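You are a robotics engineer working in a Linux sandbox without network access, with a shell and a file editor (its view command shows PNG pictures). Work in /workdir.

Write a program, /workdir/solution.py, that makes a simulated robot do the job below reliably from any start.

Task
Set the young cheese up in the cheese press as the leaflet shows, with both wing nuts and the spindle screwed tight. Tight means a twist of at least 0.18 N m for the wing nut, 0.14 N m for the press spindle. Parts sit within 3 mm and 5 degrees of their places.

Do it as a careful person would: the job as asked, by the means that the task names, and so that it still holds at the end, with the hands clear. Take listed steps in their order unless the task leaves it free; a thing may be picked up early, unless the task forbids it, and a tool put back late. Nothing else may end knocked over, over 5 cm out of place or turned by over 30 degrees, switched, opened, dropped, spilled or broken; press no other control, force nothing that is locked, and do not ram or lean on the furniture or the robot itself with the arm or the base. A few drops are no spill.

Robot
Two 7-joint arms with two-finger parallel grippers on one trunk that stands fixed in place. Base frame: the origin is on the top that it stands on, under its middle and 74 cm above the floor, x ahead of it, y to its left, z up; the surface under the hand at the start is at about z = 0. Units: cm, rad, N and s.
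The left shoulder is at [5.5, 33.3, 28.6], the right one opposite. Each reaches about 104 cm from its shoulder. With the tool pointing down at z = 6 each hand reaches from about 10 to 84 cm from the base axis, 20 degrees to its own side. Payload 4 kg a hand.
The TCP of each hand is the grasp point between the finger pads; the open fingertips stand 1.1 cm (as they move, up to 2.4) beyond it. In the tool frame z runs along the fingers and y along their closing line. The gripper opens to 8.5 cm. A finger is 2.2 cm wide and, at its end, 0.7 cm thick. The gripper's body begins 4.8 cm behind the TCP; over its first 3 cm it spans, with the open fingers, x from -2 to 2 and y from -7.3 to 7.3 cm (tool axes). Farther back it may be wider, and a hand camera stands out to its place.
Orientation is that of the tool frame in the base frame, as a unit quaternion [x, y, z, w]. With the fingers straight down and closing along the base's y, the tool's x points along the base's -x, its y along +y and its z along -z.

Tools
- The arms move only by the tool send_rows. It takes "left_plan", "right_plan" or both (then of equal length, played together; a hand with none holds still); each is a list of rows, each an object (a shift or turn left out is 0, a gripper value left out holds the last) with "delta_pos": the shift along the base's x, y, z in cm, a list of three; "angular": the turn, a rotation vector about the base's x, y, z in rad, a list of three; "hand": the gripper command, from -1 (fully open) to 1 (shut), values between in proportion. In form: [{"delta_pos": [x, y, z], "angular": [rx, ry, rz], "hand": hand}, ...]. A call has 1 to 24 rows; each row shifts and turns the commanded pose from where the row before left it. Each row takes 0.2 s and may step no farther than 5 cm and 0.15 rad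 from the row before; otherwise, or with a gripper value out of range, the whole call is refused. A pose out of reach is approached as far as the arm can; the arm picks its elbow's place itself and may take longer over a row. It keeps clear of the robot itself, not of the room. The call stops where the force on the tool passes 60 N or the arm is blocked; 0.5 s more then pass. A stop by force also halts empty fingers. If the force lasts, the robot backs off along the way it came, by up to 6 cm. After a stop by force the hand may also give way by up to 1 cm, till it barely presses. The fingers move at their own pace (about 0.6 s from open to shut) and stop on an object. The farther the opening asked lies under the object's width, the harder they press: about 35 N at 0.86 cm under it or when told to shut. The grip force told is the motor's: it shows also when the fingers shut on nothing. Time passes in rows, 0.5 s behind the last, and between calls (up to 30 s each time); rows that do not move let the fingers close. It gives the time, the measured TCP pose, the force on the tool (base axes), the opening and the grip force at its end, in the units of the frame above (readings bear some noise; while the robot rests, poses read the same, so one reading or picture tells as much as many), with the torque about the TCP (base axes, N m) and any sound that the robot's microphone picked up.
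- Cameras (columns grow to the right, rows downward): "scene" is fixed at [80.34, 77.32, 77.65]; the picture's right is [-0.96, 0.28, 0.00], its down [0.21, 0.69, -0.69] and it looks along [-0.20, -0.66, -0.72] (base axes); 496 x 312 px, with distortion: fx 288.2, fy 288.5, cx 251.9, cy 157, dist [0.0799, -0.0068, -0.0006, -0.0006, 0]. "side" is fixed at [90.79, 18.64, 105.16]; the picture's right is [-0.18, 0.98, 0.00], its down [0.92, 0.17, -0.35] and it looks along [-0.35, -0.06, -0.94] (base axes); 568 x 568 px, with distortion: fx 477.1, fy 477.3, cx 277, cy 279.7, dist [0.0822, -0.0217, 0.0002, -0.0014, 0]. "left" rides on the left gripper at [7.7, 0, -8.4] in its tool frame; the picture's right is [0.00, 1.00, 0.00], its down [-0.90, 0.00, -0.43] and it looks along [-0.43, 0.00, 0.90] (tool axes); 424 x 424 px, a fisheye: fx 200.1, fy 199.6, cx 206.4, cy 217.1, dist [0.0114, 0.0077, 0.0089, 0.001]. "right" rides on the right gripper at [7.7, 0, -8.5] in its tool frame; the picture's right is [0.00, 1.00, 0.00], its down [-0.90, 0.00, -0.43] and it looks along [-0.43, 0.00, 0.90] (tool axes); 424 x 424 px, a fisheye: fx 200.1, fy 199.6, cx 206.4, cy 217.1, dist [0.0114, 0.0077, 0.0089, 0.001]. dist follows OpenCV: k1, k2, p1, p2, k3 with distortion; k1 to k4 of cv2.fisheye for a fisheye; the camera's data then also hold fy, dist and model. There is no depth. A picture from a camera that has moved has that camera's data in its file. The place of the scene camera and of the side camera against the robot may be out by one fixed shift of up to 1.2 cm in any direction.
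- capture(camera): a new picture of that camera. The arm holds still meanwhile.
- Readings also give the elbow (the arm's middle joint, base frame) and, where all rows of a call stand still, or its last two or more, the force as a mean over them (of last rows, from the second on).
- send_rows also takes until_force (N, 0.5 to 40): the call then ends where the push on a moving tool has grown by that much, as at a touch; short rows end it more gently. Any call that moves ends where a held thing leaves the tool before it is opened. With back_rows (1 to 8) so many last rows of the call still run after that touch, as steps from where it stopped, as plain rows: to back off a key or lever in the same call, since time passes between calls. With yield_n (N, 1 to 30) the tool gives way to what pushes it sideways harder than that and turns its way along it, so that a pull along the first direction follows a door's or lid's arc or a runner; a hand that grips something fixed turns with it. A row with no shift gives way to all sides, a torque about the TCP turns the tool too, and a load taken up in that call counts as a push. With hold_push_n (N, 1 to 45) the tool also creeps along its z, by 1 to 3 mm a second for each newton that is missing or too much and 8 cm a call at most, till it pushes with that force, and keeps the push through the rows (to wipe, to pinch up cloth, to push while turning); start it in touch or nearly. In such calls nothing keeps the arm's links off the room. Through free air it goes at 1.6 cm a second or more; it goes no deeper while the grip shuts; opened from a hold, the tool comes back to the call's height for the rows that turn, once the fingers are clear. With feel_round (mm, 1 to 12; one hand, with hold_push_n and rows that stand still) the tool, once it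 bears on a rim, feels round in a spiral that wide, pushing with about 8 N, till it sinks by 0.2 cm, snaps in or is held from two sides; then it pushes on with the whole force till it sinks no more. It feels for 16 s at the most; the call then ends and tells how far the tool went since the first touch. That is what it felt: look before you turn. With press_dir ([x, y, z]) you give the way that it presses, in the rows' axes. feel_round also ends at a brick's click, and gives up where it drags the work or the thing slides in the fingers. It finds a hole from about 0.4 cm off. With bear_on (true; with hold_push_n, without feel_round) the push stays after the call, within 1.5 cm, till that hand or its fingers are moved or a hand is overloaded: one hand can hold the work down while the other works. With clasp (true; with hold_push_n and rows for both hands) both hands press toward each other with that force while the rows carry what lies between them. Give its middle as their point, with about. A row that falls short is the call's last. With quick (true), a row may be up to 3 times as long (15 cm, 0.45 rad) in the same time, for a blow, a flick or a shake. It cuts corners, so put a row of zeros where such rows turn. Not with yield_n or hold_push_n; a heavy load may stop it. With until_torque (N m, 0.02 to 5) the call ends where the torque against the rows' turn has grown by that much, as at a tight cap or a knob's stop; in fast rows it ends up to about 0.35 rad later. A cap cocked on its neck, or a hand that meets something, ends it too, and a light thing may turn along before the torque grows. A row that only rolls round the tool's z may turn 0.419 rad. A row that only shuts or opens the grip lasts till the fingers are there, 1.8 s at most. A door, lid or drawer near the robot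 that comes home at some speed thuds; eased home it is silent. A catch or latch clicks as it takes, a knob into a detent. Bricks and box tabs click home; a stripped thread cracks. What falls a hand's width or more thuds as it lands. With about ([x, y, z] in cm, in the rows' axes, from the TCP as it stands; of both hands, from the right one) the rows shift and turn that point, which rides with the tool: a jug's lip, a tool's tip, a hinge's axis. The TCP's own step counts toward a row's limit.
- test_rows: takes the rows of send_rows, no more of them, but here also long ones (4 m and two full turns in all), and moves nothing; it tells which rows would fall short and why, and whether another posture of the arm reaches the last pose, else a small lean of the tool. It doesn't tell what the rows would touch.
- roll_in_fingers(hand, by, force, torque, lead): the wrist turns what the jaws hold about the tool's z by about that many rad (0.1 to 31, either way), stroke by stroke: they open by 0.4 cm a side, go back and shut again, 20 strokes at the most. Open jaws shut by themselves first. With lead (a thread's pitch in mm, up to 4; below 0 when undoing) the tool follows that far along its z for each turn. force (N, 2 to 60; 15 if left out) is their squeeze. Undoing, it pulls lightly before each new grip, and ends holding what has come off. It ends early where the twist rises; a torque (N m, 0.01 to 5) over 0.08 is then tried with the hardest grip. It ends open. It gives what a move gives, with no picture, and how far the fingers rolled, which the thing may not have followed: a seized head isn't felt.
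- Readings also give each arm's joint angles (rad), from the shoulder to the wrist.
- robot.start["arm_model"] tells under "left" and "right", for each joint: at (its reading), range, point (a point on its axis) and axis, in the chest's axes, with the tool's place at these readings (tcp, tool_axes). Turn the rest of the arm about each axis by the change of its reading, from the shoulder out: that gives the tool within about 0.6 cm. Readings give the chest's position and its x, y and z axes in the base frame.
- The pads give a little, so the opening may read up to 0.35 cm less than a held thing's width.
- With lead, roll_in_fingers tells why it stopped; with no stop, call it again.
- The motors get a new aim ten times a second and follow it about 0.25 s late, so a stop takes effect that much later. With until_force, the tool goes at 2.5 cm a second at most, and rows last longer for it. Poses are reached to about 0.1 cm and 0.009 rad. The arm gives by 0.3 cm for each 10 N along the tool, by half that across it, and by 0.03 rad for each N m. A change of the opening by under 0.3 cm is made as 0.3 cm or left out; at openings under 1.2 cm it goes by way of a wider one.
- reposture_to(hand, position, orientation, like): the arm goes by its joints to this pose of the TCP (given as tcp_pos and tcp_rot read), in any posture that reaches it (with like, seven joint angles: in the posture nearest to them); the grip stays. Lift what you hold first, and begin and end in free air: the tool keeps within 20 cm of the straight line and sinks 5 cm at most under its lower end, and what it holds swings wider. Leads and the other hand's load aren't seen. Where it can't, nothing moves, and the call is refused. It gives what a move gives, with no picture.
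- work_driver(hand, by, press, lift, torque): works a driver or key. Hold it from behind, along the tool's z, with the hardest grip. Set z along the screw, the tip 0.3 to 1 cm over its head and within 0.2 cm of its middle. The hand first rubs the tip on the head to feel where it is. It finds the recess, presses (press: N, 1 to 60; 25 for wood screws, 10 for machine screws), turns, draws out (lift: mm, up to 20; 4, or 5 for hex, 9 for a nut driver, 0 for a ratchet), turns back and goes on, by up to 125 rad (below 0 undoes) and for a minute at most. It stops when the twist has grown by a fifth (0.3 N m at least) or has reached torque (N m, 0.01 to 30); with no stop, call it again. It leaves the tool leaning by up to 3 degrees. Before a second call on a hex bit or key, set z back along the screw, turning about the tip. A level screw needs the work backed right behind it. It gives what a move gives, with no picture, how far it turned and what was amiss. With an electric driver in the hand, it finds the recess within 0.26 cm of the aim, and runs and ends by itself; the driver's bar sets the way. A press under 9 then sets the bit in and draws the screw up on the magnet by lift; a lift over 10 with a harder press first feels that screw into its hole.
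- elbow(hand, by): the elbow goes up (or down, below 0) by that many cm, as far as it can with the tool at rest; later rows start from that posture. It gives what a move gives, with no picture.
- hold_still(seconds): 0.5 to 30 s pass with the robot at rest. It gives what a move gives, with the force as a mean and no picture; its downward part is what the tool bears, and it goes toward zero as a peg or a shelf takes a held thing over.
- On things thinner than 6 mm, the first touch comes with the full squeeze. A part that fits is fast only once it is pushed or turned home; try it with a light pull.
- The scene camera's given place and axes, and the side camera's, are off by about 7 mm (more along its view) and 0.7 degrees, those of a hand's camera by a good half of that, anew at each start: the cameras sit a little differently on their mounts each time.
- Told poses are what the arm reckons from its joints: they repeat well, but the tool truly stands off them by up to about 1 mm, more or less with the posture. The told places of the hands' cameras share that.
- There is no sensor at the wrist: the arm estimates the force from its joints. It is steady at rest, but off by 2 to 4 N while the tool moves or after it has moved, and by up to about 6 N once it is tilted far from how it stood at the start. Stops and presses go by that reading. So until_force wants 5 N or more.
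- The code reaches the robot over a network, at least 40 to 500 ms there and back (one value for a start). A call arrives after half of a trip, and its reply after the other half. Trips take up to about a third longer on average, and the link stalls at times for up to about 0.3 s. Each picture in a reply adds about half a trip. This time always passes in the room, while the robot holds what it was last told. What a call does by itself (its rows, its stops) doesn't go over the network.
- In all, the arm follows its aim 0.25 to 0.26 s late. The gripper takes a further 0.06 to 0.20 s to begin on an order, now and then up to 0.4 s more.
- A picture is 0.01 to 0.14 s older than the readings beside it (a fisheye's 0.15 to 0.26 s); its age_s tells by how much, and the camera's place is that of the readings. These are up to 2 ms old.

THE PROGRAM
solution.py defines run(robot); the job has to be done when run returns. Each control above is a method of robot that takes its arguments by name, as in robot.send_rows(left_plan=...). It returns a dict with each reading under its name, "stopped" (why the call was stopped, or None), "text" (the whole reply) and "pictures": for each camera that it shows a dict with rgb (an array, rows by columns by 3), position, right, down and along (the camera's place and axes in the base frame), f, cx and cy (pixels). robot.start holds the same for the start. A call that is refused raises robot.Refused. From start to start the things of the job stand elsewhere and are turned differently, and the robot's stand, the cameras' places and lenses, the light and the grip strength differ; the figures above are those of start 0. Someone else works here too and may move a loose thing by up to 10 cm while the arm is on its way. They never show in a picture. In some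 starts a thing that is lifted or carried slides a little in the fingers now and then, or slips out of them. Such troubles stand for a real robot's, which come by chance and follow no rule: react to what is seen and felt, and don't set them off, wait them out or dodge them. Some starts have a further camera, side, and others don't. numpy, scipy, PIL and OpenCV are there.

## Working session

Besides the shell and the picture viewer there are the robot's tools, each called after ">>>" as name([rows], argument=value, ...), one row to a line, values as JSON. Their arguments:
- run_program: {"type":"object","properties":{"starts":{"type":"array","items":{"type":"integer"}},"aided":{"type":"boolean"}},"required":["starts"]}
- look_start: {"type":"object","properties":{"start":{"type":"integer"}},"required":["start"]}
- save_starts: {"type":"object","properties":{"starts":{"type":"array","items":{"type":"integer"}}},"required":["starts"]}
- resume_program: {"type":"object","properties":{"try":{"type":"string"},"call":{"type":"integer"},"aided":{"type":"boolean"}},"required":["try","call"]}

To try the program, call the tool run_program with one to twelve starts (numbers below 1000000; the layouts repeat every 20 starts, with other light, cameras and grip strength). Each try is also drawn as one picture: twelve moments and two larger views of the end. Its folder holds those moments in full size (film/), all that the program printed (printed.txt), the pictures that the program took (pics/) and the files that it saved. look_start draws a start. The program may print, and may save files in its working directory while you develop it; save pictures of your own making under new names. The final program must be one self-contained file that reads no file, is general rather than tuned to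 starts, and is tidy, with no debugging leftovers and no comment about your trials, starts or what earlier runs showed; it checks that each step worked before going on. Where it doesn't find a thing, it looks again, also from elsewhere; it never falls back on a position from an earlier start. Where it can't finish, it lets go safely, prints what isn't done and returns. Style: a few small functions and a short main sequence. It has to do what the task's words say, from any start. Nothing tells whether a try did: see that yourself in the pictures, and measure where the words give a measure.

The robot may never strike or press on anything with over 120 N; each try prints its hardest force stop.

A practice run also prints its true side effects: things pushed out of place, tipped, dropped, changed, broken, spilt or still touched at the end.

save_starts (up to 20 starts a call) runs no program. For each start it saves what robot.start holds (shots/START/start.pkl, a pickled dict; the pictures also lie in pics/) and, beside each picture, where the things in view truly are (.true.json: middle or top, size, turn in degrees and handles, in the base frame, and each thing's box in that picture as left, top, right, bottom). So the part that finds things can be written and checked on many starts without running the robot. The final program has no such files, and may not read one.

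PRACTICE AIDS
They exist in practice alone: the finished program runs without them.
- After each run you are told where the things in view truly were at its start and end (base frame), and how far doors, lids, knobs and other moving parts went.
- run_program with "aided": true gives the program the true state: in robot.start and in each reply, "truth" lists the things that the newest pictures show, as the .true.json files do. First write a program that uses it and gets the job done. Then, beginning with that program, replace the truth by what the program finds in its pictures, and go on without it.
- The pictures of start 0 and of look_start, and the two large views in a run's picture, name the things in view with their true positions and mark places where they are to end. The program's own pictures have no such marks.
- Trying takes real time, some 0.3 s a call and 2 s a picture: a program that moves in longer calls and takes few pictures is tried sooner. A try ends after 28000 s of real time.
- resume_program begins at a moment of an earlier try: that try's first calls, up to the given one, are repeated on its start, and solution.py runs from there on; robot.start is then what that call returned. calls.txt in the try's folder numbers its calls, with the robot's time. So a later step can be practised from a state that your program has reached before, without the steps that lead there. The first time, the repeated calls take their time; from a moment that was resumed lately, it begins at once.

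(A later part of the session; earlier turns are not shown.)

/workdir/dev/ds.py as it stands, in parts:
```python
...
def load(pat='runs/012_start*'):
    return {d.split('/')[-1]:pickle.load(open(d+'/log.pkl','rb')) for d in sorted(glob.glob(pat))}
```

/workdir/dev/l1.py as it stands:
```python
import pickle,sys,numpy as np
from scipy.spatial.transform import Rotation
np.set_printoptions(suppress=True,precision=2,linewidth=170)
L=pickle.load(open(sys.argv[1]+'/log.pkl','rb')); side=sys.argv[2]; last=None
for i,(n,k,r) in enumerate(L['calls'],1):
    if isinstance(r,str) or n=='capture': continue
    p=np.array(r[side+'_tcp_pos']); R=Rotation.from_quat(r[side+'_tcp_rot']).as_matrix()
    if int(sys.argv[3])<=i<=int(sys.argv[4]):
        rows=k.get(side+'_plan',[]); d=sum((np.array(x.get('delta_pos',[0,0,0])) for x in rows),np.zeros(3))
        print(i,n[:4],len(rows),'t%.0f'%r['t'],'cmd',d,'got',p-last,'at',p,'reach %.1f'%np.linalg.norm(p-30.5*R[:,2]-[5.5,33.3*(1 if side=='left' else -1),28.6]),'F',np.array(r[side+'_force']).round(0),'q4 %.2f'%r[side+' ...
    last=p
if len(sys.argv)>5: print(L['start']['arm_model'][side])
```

```bash
cd /workdir && python3 dev/l1.py runs/021_start3 left 357 400 | cut -c1-150; grep -a "stroke\|twist" runs/021_start4/dev.txt | cut -c1-200 | head -30
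```

```text
357 send 2 t643 cmd [ 0.01  0.05 -0.46] got [ 0.07  0.1  -0.52] at [54.65 -8.48 17.97] reach 67.6 F [-1. -2. -0.] q4 0.85 
358 send 2 t644 cmd [-0.06 -0.05  0.66] got [-0.07 -0.13  0.67] at [54.58 -8.61 18.64] reach 67.6 F [-2. -2. -1.] q4 0.85 
359 send 2 t645 cmd [ 0.01  0.08 -0.61] got [-0.03  0.14 -0.61] at [54.55 -8.47 18.03] reach 67.5 F [-0. -1. -0.] q4 0.85 
360 send 2 t646 cmd [ 0.04 -0.06  0.6 ] got [ 0.07 -0.07  0.64] at [54.62 -8.54 18.67] reach 67.8 F [ 0. -1. -1.] q4 0.84 
361 send 2 t647 cmd [-0.03  0.01 -0.64] got [-0.05 -0.06 -0.58] at [54.57 -8.6  18.09] reach 67.5 F [-2. -2. -0.] q4 0.86 
362 send 2 t648 cmd [0.02 0.07 0.54] got [0.05 0.14 0.48] at [54.62 -8.46 18.57] reach 67.8 F [-1. -1. -1.] q4 0.83 
363 send 2 t649 cmd [-0.03 -0.07 -0.54] got [-0.04 -0.11 -0.56] at [54.58 -8.57 18.01] reach 67.4 F [-0. -0. -0.] q4 0.86 
364 send 7 t651 cmd [ 0.01  0.04 -0.98] got [ 0.06  0.   -0.63] at [54.64 -8.57 17.38] reach 67.4 F [ 1. -1.  5.] q4 0.87 
365 send 16 t656 cmd [0. 0. 0.] got [-0.16 -0.16 -0.06] at [54.48 -8.73 17.32] reach 67.2 F [-2. -2.  5.] q4 0.86 
366 send 2 t658 cmd [0. 0. 0.] got [ 0.    0.   -0.01] at [54.48 -8.73 17.31] reach 67.2 F [-0. -2.  0.] q4 0.86 
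367 send 7 t660 cmd [-0.16 -0.15  6.  ] got [-0.17 -0.04  5.75] at [54.31 -8.77 23.06] reach 69.0 F [-1. -1. -0.] q4 0.73 
368 send 2 t662 cmd [0. 0. 0.] got [ 0.    0.   -0.04] at [54.31 -8.77 23.02] reach 69.0 F [-1. -1. -1.] q4 0.73 
369 send 6 t663 cmd [ 0.21  0.09 -0.5 ] got [ 0.24  0.13 -0.47] at [54.55 -8.64 22.55] reach 68.9 F [-1. -2.  0.] q4 0.73 
370 hold 0 t664 cmd [0. 0. 0.] got [-0.01 -0.01 -0.03] at [54.54 -8.65 22.52] reach 68.9 F [-1. -2. -0.] q4 0.73 
372 send 22 t670 cmd [-0.02 -0.03 -0.  ] got [ 0.01 -0.01  0.01] at [54.55 -8.66 22.53] reach 69.0 F [-1. -1. -0.] q4 0.73 
373 hold 0 t671 cmd [0. 0. 0.] got [ 0.    0.   -0.01] at [54.55 -8.66 22.52] reach 69.0 F [-1. -1. -0.] q4 0.73 
375 send 22 t676 cmd [-0.03 -0.02 -0.  ] got [-0.02  0.   -0.04] at [54.53 -8.66 22.48] reach 69.0 F [-1. -2.  1.] q4 0.75 
376 hold 0 t677 cmd [0. 0. 0.] got [0. 0. 0.] at [54.53 -8.66 22.48] reach 69.0 F [-1. -2.  1.] q4 0.75 
378 send 2 t679 cmd [0. 0. 0.] got [0. 0. 0.] at [54.53 -8.66 22.48] reach 69.0 F [-1. -2.  1.] q4 0.75 
379 send 7 t681 cmd [ 0.08  0.09 -0.12] got [ 0.04  0.06 -0.12] at [54.57 -8.6  22.36] reach 68.8 F [ 0. -1.  0.] q4 0.76 
380 send 2 t682 cmd [0.04 0.03 0.  ] got [0.07 0.12 0.  ] at [54.64 -8.48 22.36] reach 69.1 F [-0. -1.  1.] q4 0.74 
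381 hold 0 t683 cmd [0. 0. 0.] got [ 0.01  0.   -0.01] at [54.65 -8.48 22.35] reach 69.0 F [-0. -1.  1.] q4 0.74 
383 send 9 t686 cmd [-0.04 -0.08 -4.98] got [-0.02 -0.09 -4.9 ] at [54.63 -8.57 17.45] reach 67.0 F [-1. -0.  0.] q4 0.89 
384 hold 0 t687 cmd [0. 0. 0.] got [0.   0.   0.01] at [54.63 -8.57 17.46] reach 67.0 F [-1. -0.  0.] q4 0.89 
386 send 2 t689 cmd [0. 0. 0.] got [-0.02  0.01  0.  ] at [54.61 -8.56 17.46] reach 67.0 F [-2.  0.  0.] q4 0.89 
387 send 16 t694 cmd [ 0.    0.   -0.06] got [-0.14 -0.21 -0.04] at [54.47 -8.77 17.42] reach 67.7 F [-1. -4.  1.] q4 0.83 
388 send 14 t700 cmd [ 0.14  0.21 -0.02] got [0.3  0.4  0.01] at [54.77 -8.37 17.43] reach 66.9 F [-1. -0.  0.] q4 0.92 
389 send 16 t704 cmd [ 0.    0.   -0.09] got [-0.42 -0.54 -0.08] at [54.35 -8.91 17.35] reach 67.7 F [-5. -8.  0.] q4 0.85 
390 send 14 t710 cmd [ 0.26  0.35 -0.01] got [ 0.66  0.84 -0.09] at [55.01 -8.07 17.26] reach 66.8 F [-1. -3. -0.] q4 0.93 
391 send 16 t714 cmd [0.   0.   0.01] got [-0.54 -0.59 -0.05] at [54.47 -8.66 17.21] reach 67.6 F [-9. -8.  2.] q4 0.86 
392 send 14 t720 cmd [0.14 0.1  0.06] got [0.59 0.77 0.12] at [55.06 -7.89 17.33] reach 66.9 F [-2.  0. -0.] q4 0.92 
393 send 16 t724 cmd [ 0.    0.   -0.12] got [-0.33 -0.46 -0.09] at [54.73 -8.35 17.24] reach 67.7 F [-6. -5.  1.] q4 0.85 
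394 send 14 t730 cmd [-0.12 -0.21 -0.03] got [ 0.24  0.31 -0.15] at [54.97 -8.04 17.09] reach 67.0 F [-1.  1.  2.] q4 0.92 
395 send 16 t734 cmd [0.   0.   0.06] got [-0.11 -0.19 -0.06] at [54.86 -8.23 17.03] reach 67.6 F [-5. -2.  1.] q4 0.86 
396 send 14 t740 cmd [-0.25 -0.33  0.12] got [-0.22 -0.17  0.25] at [54.64 -8.4  17.28] reach 66.9 F [-4.  2.  2.] q4 0.92 
397 send 16 t744 cmd [ 0.    0.   -0.19] got [ 0.51  0.51 -0.09] at [55.15 -7.89 17.19] reach 67.9 F [1. 8. 3.] q4 0.85 
398 send 14 t750 cmd [-0.54 -0.67 -0.1 ] got [-1.52 -1.7  -0.3 ] at [53.63 -9.59 16.89] reach 66.9 F [-9. -3. -0.] q4 0.92 
399 send 16 t756 cmd [0.   0.   0.13] got [ 0.96 -0.13  0.29] at [54.59 -9.72 17.18] reach 67.8 F [  9. -12.  -3.] q4 0.85 
400 send 14 t763 cmd [ 0.02  1.16 -0.16] got [-0.33  1.77 -0.15] at [54.26 -7.95 17.03] reach 66.1 F [-1.  0.  0.] q4 0.97 
  stroke 0 [ 0.07 -0.01  0.  ] 0.11 0.05 1.81 False
  stroke 1 [0.07 0.01 0.02] -0.05 -0.07 1.81 False
  stroke 2 [ 0.12 -0.06 -0.01] 0.01 -0.01 1.81 False
  stroke 3 [ 0.13 -0.11  0.04] 0.05 0.05 1.81 False
  stroke 4 [-0.06 -0.33 -0.13] 0.06 -0.03 1.81 False
  stroke 5 [-0.1  -0.43  0.02] -0.03 -0.07 1.81 False
  stroke 6 [-0.06 -0.23  0.06] -0.07 0.16 1.81 True
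    twist 0.25    twist 0.31    twist 0.22    twist 0.22    twist 0.25    twist 0.27    twist 0.29    twist 0.33    twist 0.28    twist 0.28    twist 0.23    twist 0.22    twist 0.18    twist 0.19    
  stroke 8 [ 0.03 -0.06 -0.11] 0.08 0.21 1.7 False
  stroke 9 [ 0.08 -0.09  0.05] -0.05 -0.04 1.66 False
  stroke 10 [-0.24 -0.16 -0.09] -0.13 0.08 1.7 True
    twist 0.31    twist 0.38    twist 0.39    twist 0.38    twist 0.38    twist 0.43    twist 0.29    twist 0.3    twist 0.33    twist 0.34    twist 0.41    twist 0.41    twist 0.4    twist 0.31    tw
    twist 0.19    twist 0.32    twist 0.4    twist 0.42    twist 0.62[502/95][505/96][508/97]  recheck press [ 0.07 -0.17  0.03] 0.0 0.76
```

```bash
cd /workdir && cat > dev/t1.py <<'EOF'
import sys,re,collections
T=collections.Counter(); N=collections.Counter(); last=0
for l in open(sys.argv[1]+'/calls.txt'):
    m=re.match(r'(\d+) ([\d.]+) s (\w+)',l)
    if m: t=float(m[2]); T[m[3]]+=t-last; N[m[3]]+=1; last=t
print({k:(N[k],round(T[k])) for k in T})
import pickle
L=pickle.load(open(sys.argv[1]+'/log.pkl','rb')); last=0; rows=0; over=[]; 
for n,k,r in L['calls']:
    if isinstance(r,str) or 't' not in r: continue
    nr=len(k.get('left_plan',k.get('right_plan',[]))); rows+=nr; over.append((r['t']-last-.2*nr,n,nr,[a for a in k if 'plan' not in a])); last=r['t']
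import numpy as np
o=np.array([x[0] for x in over]); print('rows',rows,'=',rows*.2,'s; overhead sum',o.sum().round(),'median',np.median(o).round(2),'over 3s:',(o>3).sum(),o[o>3].sum().round())
print([(round(x[0]),x[1][:4],x[2],x[3]) for x in over if x[0]>6])
EOF
python3 dev/t1.py runs/021_start1; ls -la --time-style=full-iso runs/021_start*/log.pkl runs/021_start*/solution.py | cut -c30-
```

```text
{'send_rows': (587, 1715), 'reposture_to': (2, 17), 'hold_still': (155, 218), 'capture': (155, 61)}
rows 4860 = 972.0 s; overhead sum 1038.0 median 1.3 over 3s: 43 190.0
[(10, 'repo', 0, ['hand', 'position', 'orientation', 'like']), (7, 'repo', 0, ['hand', 'position', 'orientation', 'like']), (22, 'send', 2, [])]
367 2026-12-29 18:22:09.639567866 +0000 runs/021_start0/log.pkl
334 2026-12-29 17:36:59.372689917 +0000 runs/021_start0/solution.py
195 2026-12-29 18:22:26.607568582 +0000 runs/021_start1/log.pkl
334 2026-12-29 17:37:00.000603016 +0000 runs/021_start1/solution.py
952 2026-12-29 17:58:43.555508560 +0000 runs/021_start3/log.pkl
334 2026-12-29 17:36:59.573071960 +0000 runs/021_start3/solution.py
892 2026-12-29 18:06:06.619527248 +0000 runs/021_start4/log.pkl
334 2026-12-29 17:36:58.515428134 +0000 runs/021_start4/solution.py
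```

```bash
cd /workdir && wc -l src/*.py && ls runs | tail -20
```

```text
  158 src/1_geometry.py
  100 src/2_things.py
  215 src/3_vision.py
  151 src/4_hand.py
  185 src/5_finding.py
  205 src/6_handling.py
   58 src/7_job.py
 1072 total
012_start22
012_start23
012_start24
012_start25
012_start27
012_start30
012_start31
012_start37
013_start0
014_start0
015_start0
016_start0
017_start0
018_start0
019_start0
020_start0
021_start0
021_start1
021_start3
021_start4
```

```bash
cd /workdir && cat src/1_geometry.py src/2_things.py
```

```text
"""Sets the young cheese up in the cheese press, as the leaflet shows.

Things are found by laying the outlines of their shapes on the edges in the hand cameras' pictures.
Lengths are in cm and a pose is a 4 x 4 matrix. A thing's own frame has its origin in the middle of
its underside, and its z along the axis that ends up vertical.
"""
from contextlib import suppress
from copy import copy
from dataclasses import dataclass
from itertools import product

import cv2
import numpy as np
from numpy.lib.stride_tricks import sliding_window_view
from numpy.linalg import inv, norm
from scipy.ndimage import gaussian_filter, maximum_filter, minimum_filter
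from scipy.spatial import ConvexHull
from scipy.spatial.transform import Rotation

X, Y, Z = np.eye(3)


class Failure(Exception):
    """The job cannot be finished."""


class Setback(Failure):
    """A step did not work out, and may be tried again."""


# ---------------------------------------------------------------- geometry

def pose(place=(0, 0, 0), spin=(0, 0, 0)):
    """The pose of a place and a rotation vector."""
    at = np.eye(4)
    at[:3, :3], at[:3, 3] = cv2.Rodrigues(np.asarray(spin, float))[0], place
    return at


def spin_of(at):
    return Rotation.from_matrix(at[:3, :3]).as_rotvec()


def apply(at, points):
    return points @ at[:3, :3].T + at[:3, 3]


def unit(v):
    return v / (norm(v, axis=-1, keepdims=True) + 1e-12)


def wrap(angle, period=2 * np.pi):
    return (angle + period / 2) % period - period / 2


def heading(v):
    return np.arctan2(v[1], v[0])


def swing(a, b):
    """The shortest rotation vector that turns direction a into direction b."""
    return unit(np.cross(a, b)) * np.arctan2(norm(np.cross(a, b)), a @ b)


def tilt(at):
    return np.degrees(np.arccos(np.clip(at[2, 2], -1, 1)))


def turned(at, pivot, spin):
    return pose(pivot, spin) @ pose(-pivot) @ at


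def aimed(place, z, x):
    """The pose at place whose z lies along z, and whose x lies as near to x as it can."""
    at, y = pose(place), unit(np.cross(z, x))
    at[:3, :3] = np.column_stack([np.cross(y, unit(z)), y, unit(z)])
    return at


def downward(place, yaw):
    """A tool pose with the fingers straight down and the camera toward yaw."""
    return pose(place, yaw * Z) @ pose(spin=np.pi * X)


def box(xs, ys, zs):
    return np.array(list(product(xs, ys, zs)), float)


def lathe(*profile, x=0, sides=32):
    """The corners of a turned piece, from the (radius, height) pairs of its profile."""
    a = (np.arange(sides) + 0.5) * 2 * np.pi / sides
    return np.vstack([np.c_[x + r * np.cos(a), r * np.sin(a), np.full(sides, z)] for r, z in profile])


def around(piece, count, first=0):
    return [apply(pose(spin=(first + 2 * np.pi * k / count) * Z), piece) for k in range(count)]


def hull_edges(piece, step):
    """Rows of point, tangent, the normals of the two faces, length and sharpness, along all edges."""
    hull = ConvexHull(piece)
    normals = hull.equations[:, :3]
    for i, k in np.ndindex(hull.neighbors.shape):
        j = hull.neighbors[i, k]
        bend = normals[i] @ normals[j]
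        if j > i and bend < 0.9999:
            a, b = piece[np.delete(hull.simplices[i], k)]
            n = max(1, round(norm(b - a) / step))
            for t in (np.arange(n) + 0.5) / n:
                yield [*(a + t * (b - a)), *unit(b - a), *normals[i], *normals[j], norm(b - a) / n, bend < 0.9]


def rim_edges(x, radius, z, up, step):
    """The same rows for the rim of a hole in a face that looks up (1) or down (-1)."""
    n = round(2 * np.pi * radius / step)
    for a in np.arange(n) * 2 * np.pi / n:
        c, s = np.cos(a), np.sin(a)
        yield [x + radius * c, radius * s, z, -s, c, 0, 0, 0, up, 0, 0, up, 2 * np.pi * radius / n, True]


class Solid:
    """Convex pieces that block the view."""

    def __init__(self, pieces):
        faces = [np.unique(ConvexHull(piece).equations.round(5), axis=0) for piece in pieces]
        self.planes, self.firsts = np.vstack(faces).astype(np.float32), np.cumsum([0] + [len(f) for f in faces[:-1]])

    def hides(self, points, eye):
        """For each point, whether the line from it to eye passes through a piece."""
        heights = self.planes[:, :3] @ np.vstack([points, eye]).T.astype(np.float32) + self.planes[:, 3:] + 0.02
        falls = heights[:, :-1] - heights[:, -1:] + 1e-7
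        cuts = heights[:, :-1] / falls
        enter = np.maximum.reduceat(np.where(falls > 0, cuts, 0), self.firsts)
        leave = np.minimum.reduceat(np.where(falls < 0, cuts, 1), self.firsts)
        return (enter < leave).any(0)


class Shape(Solid):
    """Convex pieces and the rims of holes, with points along their edges and over their faces."""

    def __init__(self, pieces, rims=(), step=0.2, walls=None):
        super().__init__(walls or pieces)
        rows = [row for piece in pieces for row in hull_edges(piece, step)]
        rows += [row for rim in rims for row in rim_edges(*rim, step)]
        self.points, self.tangents, *self.faces, rest = np.hsplit(np.array(rows, float), [3, 6, 9, 12])
        self.lengths, self.sharp = rest[:, 0], rest[:, 1] > 0
        self.corners = np.vstack(pieces)
        mix = np.random.default_rng(0).dirichlet
        inside = [mix(np.full(len(p), 2 / len(p)), int(ConvexHull(p).area)) @ p for p in pieces]
        self.cloud = np.vstack([self.corners, self.points[::5], *inside])
        self.middle = np.vstack(inside)[:, 2].mean() * Z
        self.radius = norm(self.corners - self.middle, axis=1).max()

    def outline(self, eye):
        """The indices of the edge points that show from eye."""
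        front, back = [((eye - self.points) * normals).sum(1) > 0 for normals in self.faces]
        shown = np.flatnonzero((front != back) | (front & self.sharp))
        return shown[~self.hides(self.points[shown], eye)]


# ---------------------------------------------------------------- the things

@dataclass(eq=False)
class Thing:
    name: str
    shape: Shape
    colour: tuple  # logs of red over green, green over blue and brightness, against the table's
    spread: tuple  # how far each of those may be off
    patch: float  # about half the radius of the patch that has this colour
    sure: float  # the agreement with a picture's edges from which on it counts as seen
    period: float = 0  # the turn about its axis after which it looks the same; 0 if it is round
    rests: tuple = ((0, 0),)  # the ways it may lie: degrees by which it is tipped, and rolled about its axis
    at: np.ndarray = None

    @property
    def middle(self):
        return apply(self.at, self.shape.middle)

    @property
    def underside(self):
        return apply(self.at, self.shape.corners)[:, 2].min()


@dataclass(eq=False)
class Part(Thing):
    grip: tuple = None  # held along its axis: the fingertips' height on it, and its width there
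    pinch: tuple = None  # held from the side: the height of the fingers' middle, and its width there
    squeeze: float = 9  # how far under its width the fingers are told to go
    guide: Thing = None  # what it goes into or onto
    seat: tuple = None  # its place in the press: along the line of the posts, and up
    entry: float = 0  # the height of its underside where it starts to go in
    tips_above: float = 0  # how low the fingertips may go with it
    lead: float = 0  # the pitch of its thread, which takes TURNS turns
    tight: bool = False
    fitted: bool = False


def wing_nut(side):
    wing = np.array([(x, y, z) for x, z in ((.8, .28), (2, 1.17), (2, 2.1), (1.2, 2.1), (.8, 1.3)) for y in (-.18, .18)])
    shape = Shape([lathe((.9, 0), (.9, 1.2), sides=24), *around(wing, 2)], [(0, .4, 1.2, 1), (0, .4, 0, -1)], 0.12)
    rests = (0, 0), (20, 0), (20, 90), (48, 90), (90, 0), (128, 0), (180, 0)
    return Part('wing nut', shape, BRASS, (.25, .5, .7), .8, .45, np.pi, rests,
                grip=(.35, 1.8), pinch=(1.6, 4), guide=PRESS, seat=(7 * side, 13.8), entry=15, lead=.125)


TURNS = 6
BRASS = .3, 1.05, -.35
ANY_WAY = (0, 0), (15, 0), (90, 0)
POSTS = [lathe((r, z0), (r, z1), x=x, sides=20) for x in (-7, 7) for r, z0, z1 in ((.71, 1.8, 12.2), (.33, 12.2, 15))]
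PEGS = around(box((3.03, 3.76), (-.46, .46), (1.8, 3.4)), 4, np.pi / 4)
STAVES = around(np.array([(r, r * y, z) for r in (2.5, 2.8) for y in (-.2, .2) for z in (0, 5.58)]), 16)
SHEET = np.array([(x, y, z) for x, z in ((9.6, 0), (9.4, 0), (-9.4, 26.5), (-9.6, 26.5)) for y in (-21, 21)])
BAR = [box((-7, 7), (-1.1, 1.1), (0, 1.6)), lathe((1.6, 0), (1.6, 1.6)), *around(lathe((1.4, 0), (1.4, 1.6), x=7), 2)]
KNOB = lathe((1.2, 5.86), (2.5, 6.22), (2.5, 7.42), (2, 7.78), sides=8)

PRESS = Thing('press', Shape([box((-9.2, 9.2), (-6, 6), (.2, 1.5)), *POSTS, *PEGS], [(0, 5.21, 2.24, 1)], 0.3),
              (-.35, -.37, -.5), (.2, .2, .6), 4, .45, np.pi)
LEAFLET = Thing('leaflet', Shape([SHEET], step=1), (.08, -.08, .05), (.05, .06, .3), 8, .65, 2 * np.pi)
DISC = Part('draining disc', Shape([lathe((2.9, 0), (2.9, .8))]),
            (.16, .27, -.05), (.08, .15, .3), 1.5, .82, rests=ANY_WAY[:2],
            grip=(.3, 5.8), pinch=(.4, 5.8), guide=PRESS, seat=(0, 1.8), entry=3.4, tips_above=3.5)
MOULD = Part('mould', Shape([lathe((2.9, 0), (2.9, 5.6))], [(0, 2.52, 5.6, 1), (0, 2.52, 0, -1)], walls=STAVES),
             (.08, -.06, -.15), (.05, .06, .4), 1.5, .72, rests=ANY_WAY,
             grip=(3.2, 5.8), pinch=(2.2, 5.8), squeeze=.35, guide=PRESS, seat=(0, 2.6), entry=3.4)
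CHEESE = Part('cheese', Shape([lathe((2.15, 0), (2.4, .25), (2.4, 4.15), (2.15, 4.4))]),
              (.09, .4, 0), (.06, .25, .3), 1.4, .78, rests=ANY_WAY,
              grip=(3, 4.8), pinch=(1.8, 4.8), squeeze=.25, guide=MOULD, seat=(0, 2.6), entry=8.2, tips_above=8.5)
FOLLOWER = Part('follower', Shape([lathe((2.45, 0), (2.45, 1.2)), lathe((1.17, 1.2), (1.17, 3.9))], [(0, .8, 3.9, 1)]),
                (.25, .65, -.2), (.12, .3, .4), 1.3, .7, rests=(*ANY_WAY[:2], (115, 0), (180, 0)),
                grip=(1.8, 2.35), pinch=(.6, 4.9), guide=MOULD, seat=(0, 7), entry=8.2)
CROSSBAR = Part('crossbar', Shape(BAR, [(-7, .45, 1.6, 1), (0, .55, 1.6, 1), (7, .45, 1.6, 1)]),
                BRASS, (.25, .5, .7), 1, .52, np.pi,
                grip=(.3, 3.2), guide=PRESS, seat=(0, 12.2), entry=15)
NUTS = wing_nut(-1), wing_nut(1)
SPINDLE = Part('spindle', Shape([KNOB, lathe((.39, 0), (.39, 5.86), sides=20)], step=0.15),
               (1.1, .1, -1.1), (.35, .3, .7), 1.4, .56, np.pi / 4, ((0, 0), (73, 0), (90, 0), (90, 22.5), (180, 0)),
               grip=(5.9, 4.62), pinch=(3.8, .85), guide=CROSSBAR, seat=(0, 10.45), entry=13.8, lead=.15)
PARTS = DISC, MOULD, CHEESE, FOLLOWER, CROSSBAR, *NUTS, SPINDLE
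THINGS = PRESS, LEAFLET, CROSSBAR, DISC, CHEESE, FOLLOWER, SPINDLE, MOULD, *NUTS  # the easiest to tell first


def reach_of_tips(width):
    """How far the fingertips stand beyond the TCP at this opening."""
    return np.sqrt(5.715 ** 2 - (width / 2 - 0.5) ** 2) - 3.2


def gripper_boxes(width):
    """The gripper as boxes in the tool frame: lowest and highest corners; the camera comes last."""
    tip, half, span = reach_of_tips(width), width / 2, 6.6 + 0.11 * width
    return np.array([[[-1.1, half, -1], [1.1, half + 0.75, tip]], [[-1.1, -half - 0.75, -1], [1.1, -half, tip]],
                     [[-1.1, half, -3], [1.1, half + 1.4, tip - 0.6]], [[-1.1, -half - 1.4, -3], [1.1, -half, tip - 0.6]],
                     [[-2, half, -5], [2, half + 3.2, tip - 3.7]], [[-2, -half - 3.2, -5], [2, -half, tip - 3.7]],
                     [[-2, -span, -10], [2, span, -4.5]], [[-5.6, -3.8, -16], [3.8, 3.8, -8.3]],
                     [[-4.6, -4.6, -35], [8.3, 4.6, -15]], [[3.8, -1.7, -12], [10, 1.7, -8.2]]])


PAD_SIDE = [(1.11, -2.68)] + [(.55 + .56 * np.cos(a), .52 + .56 * np.sin(a)) for a in np.linspace(0, np.pi / 2, 5)]
OPEN_PADS = Shape(around(np.array([(s * x, y, z) for x, z in PAD_SIDE for s in (-1, 1) for y in (4.31, 4.95)]), 2), step=0.12)
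```

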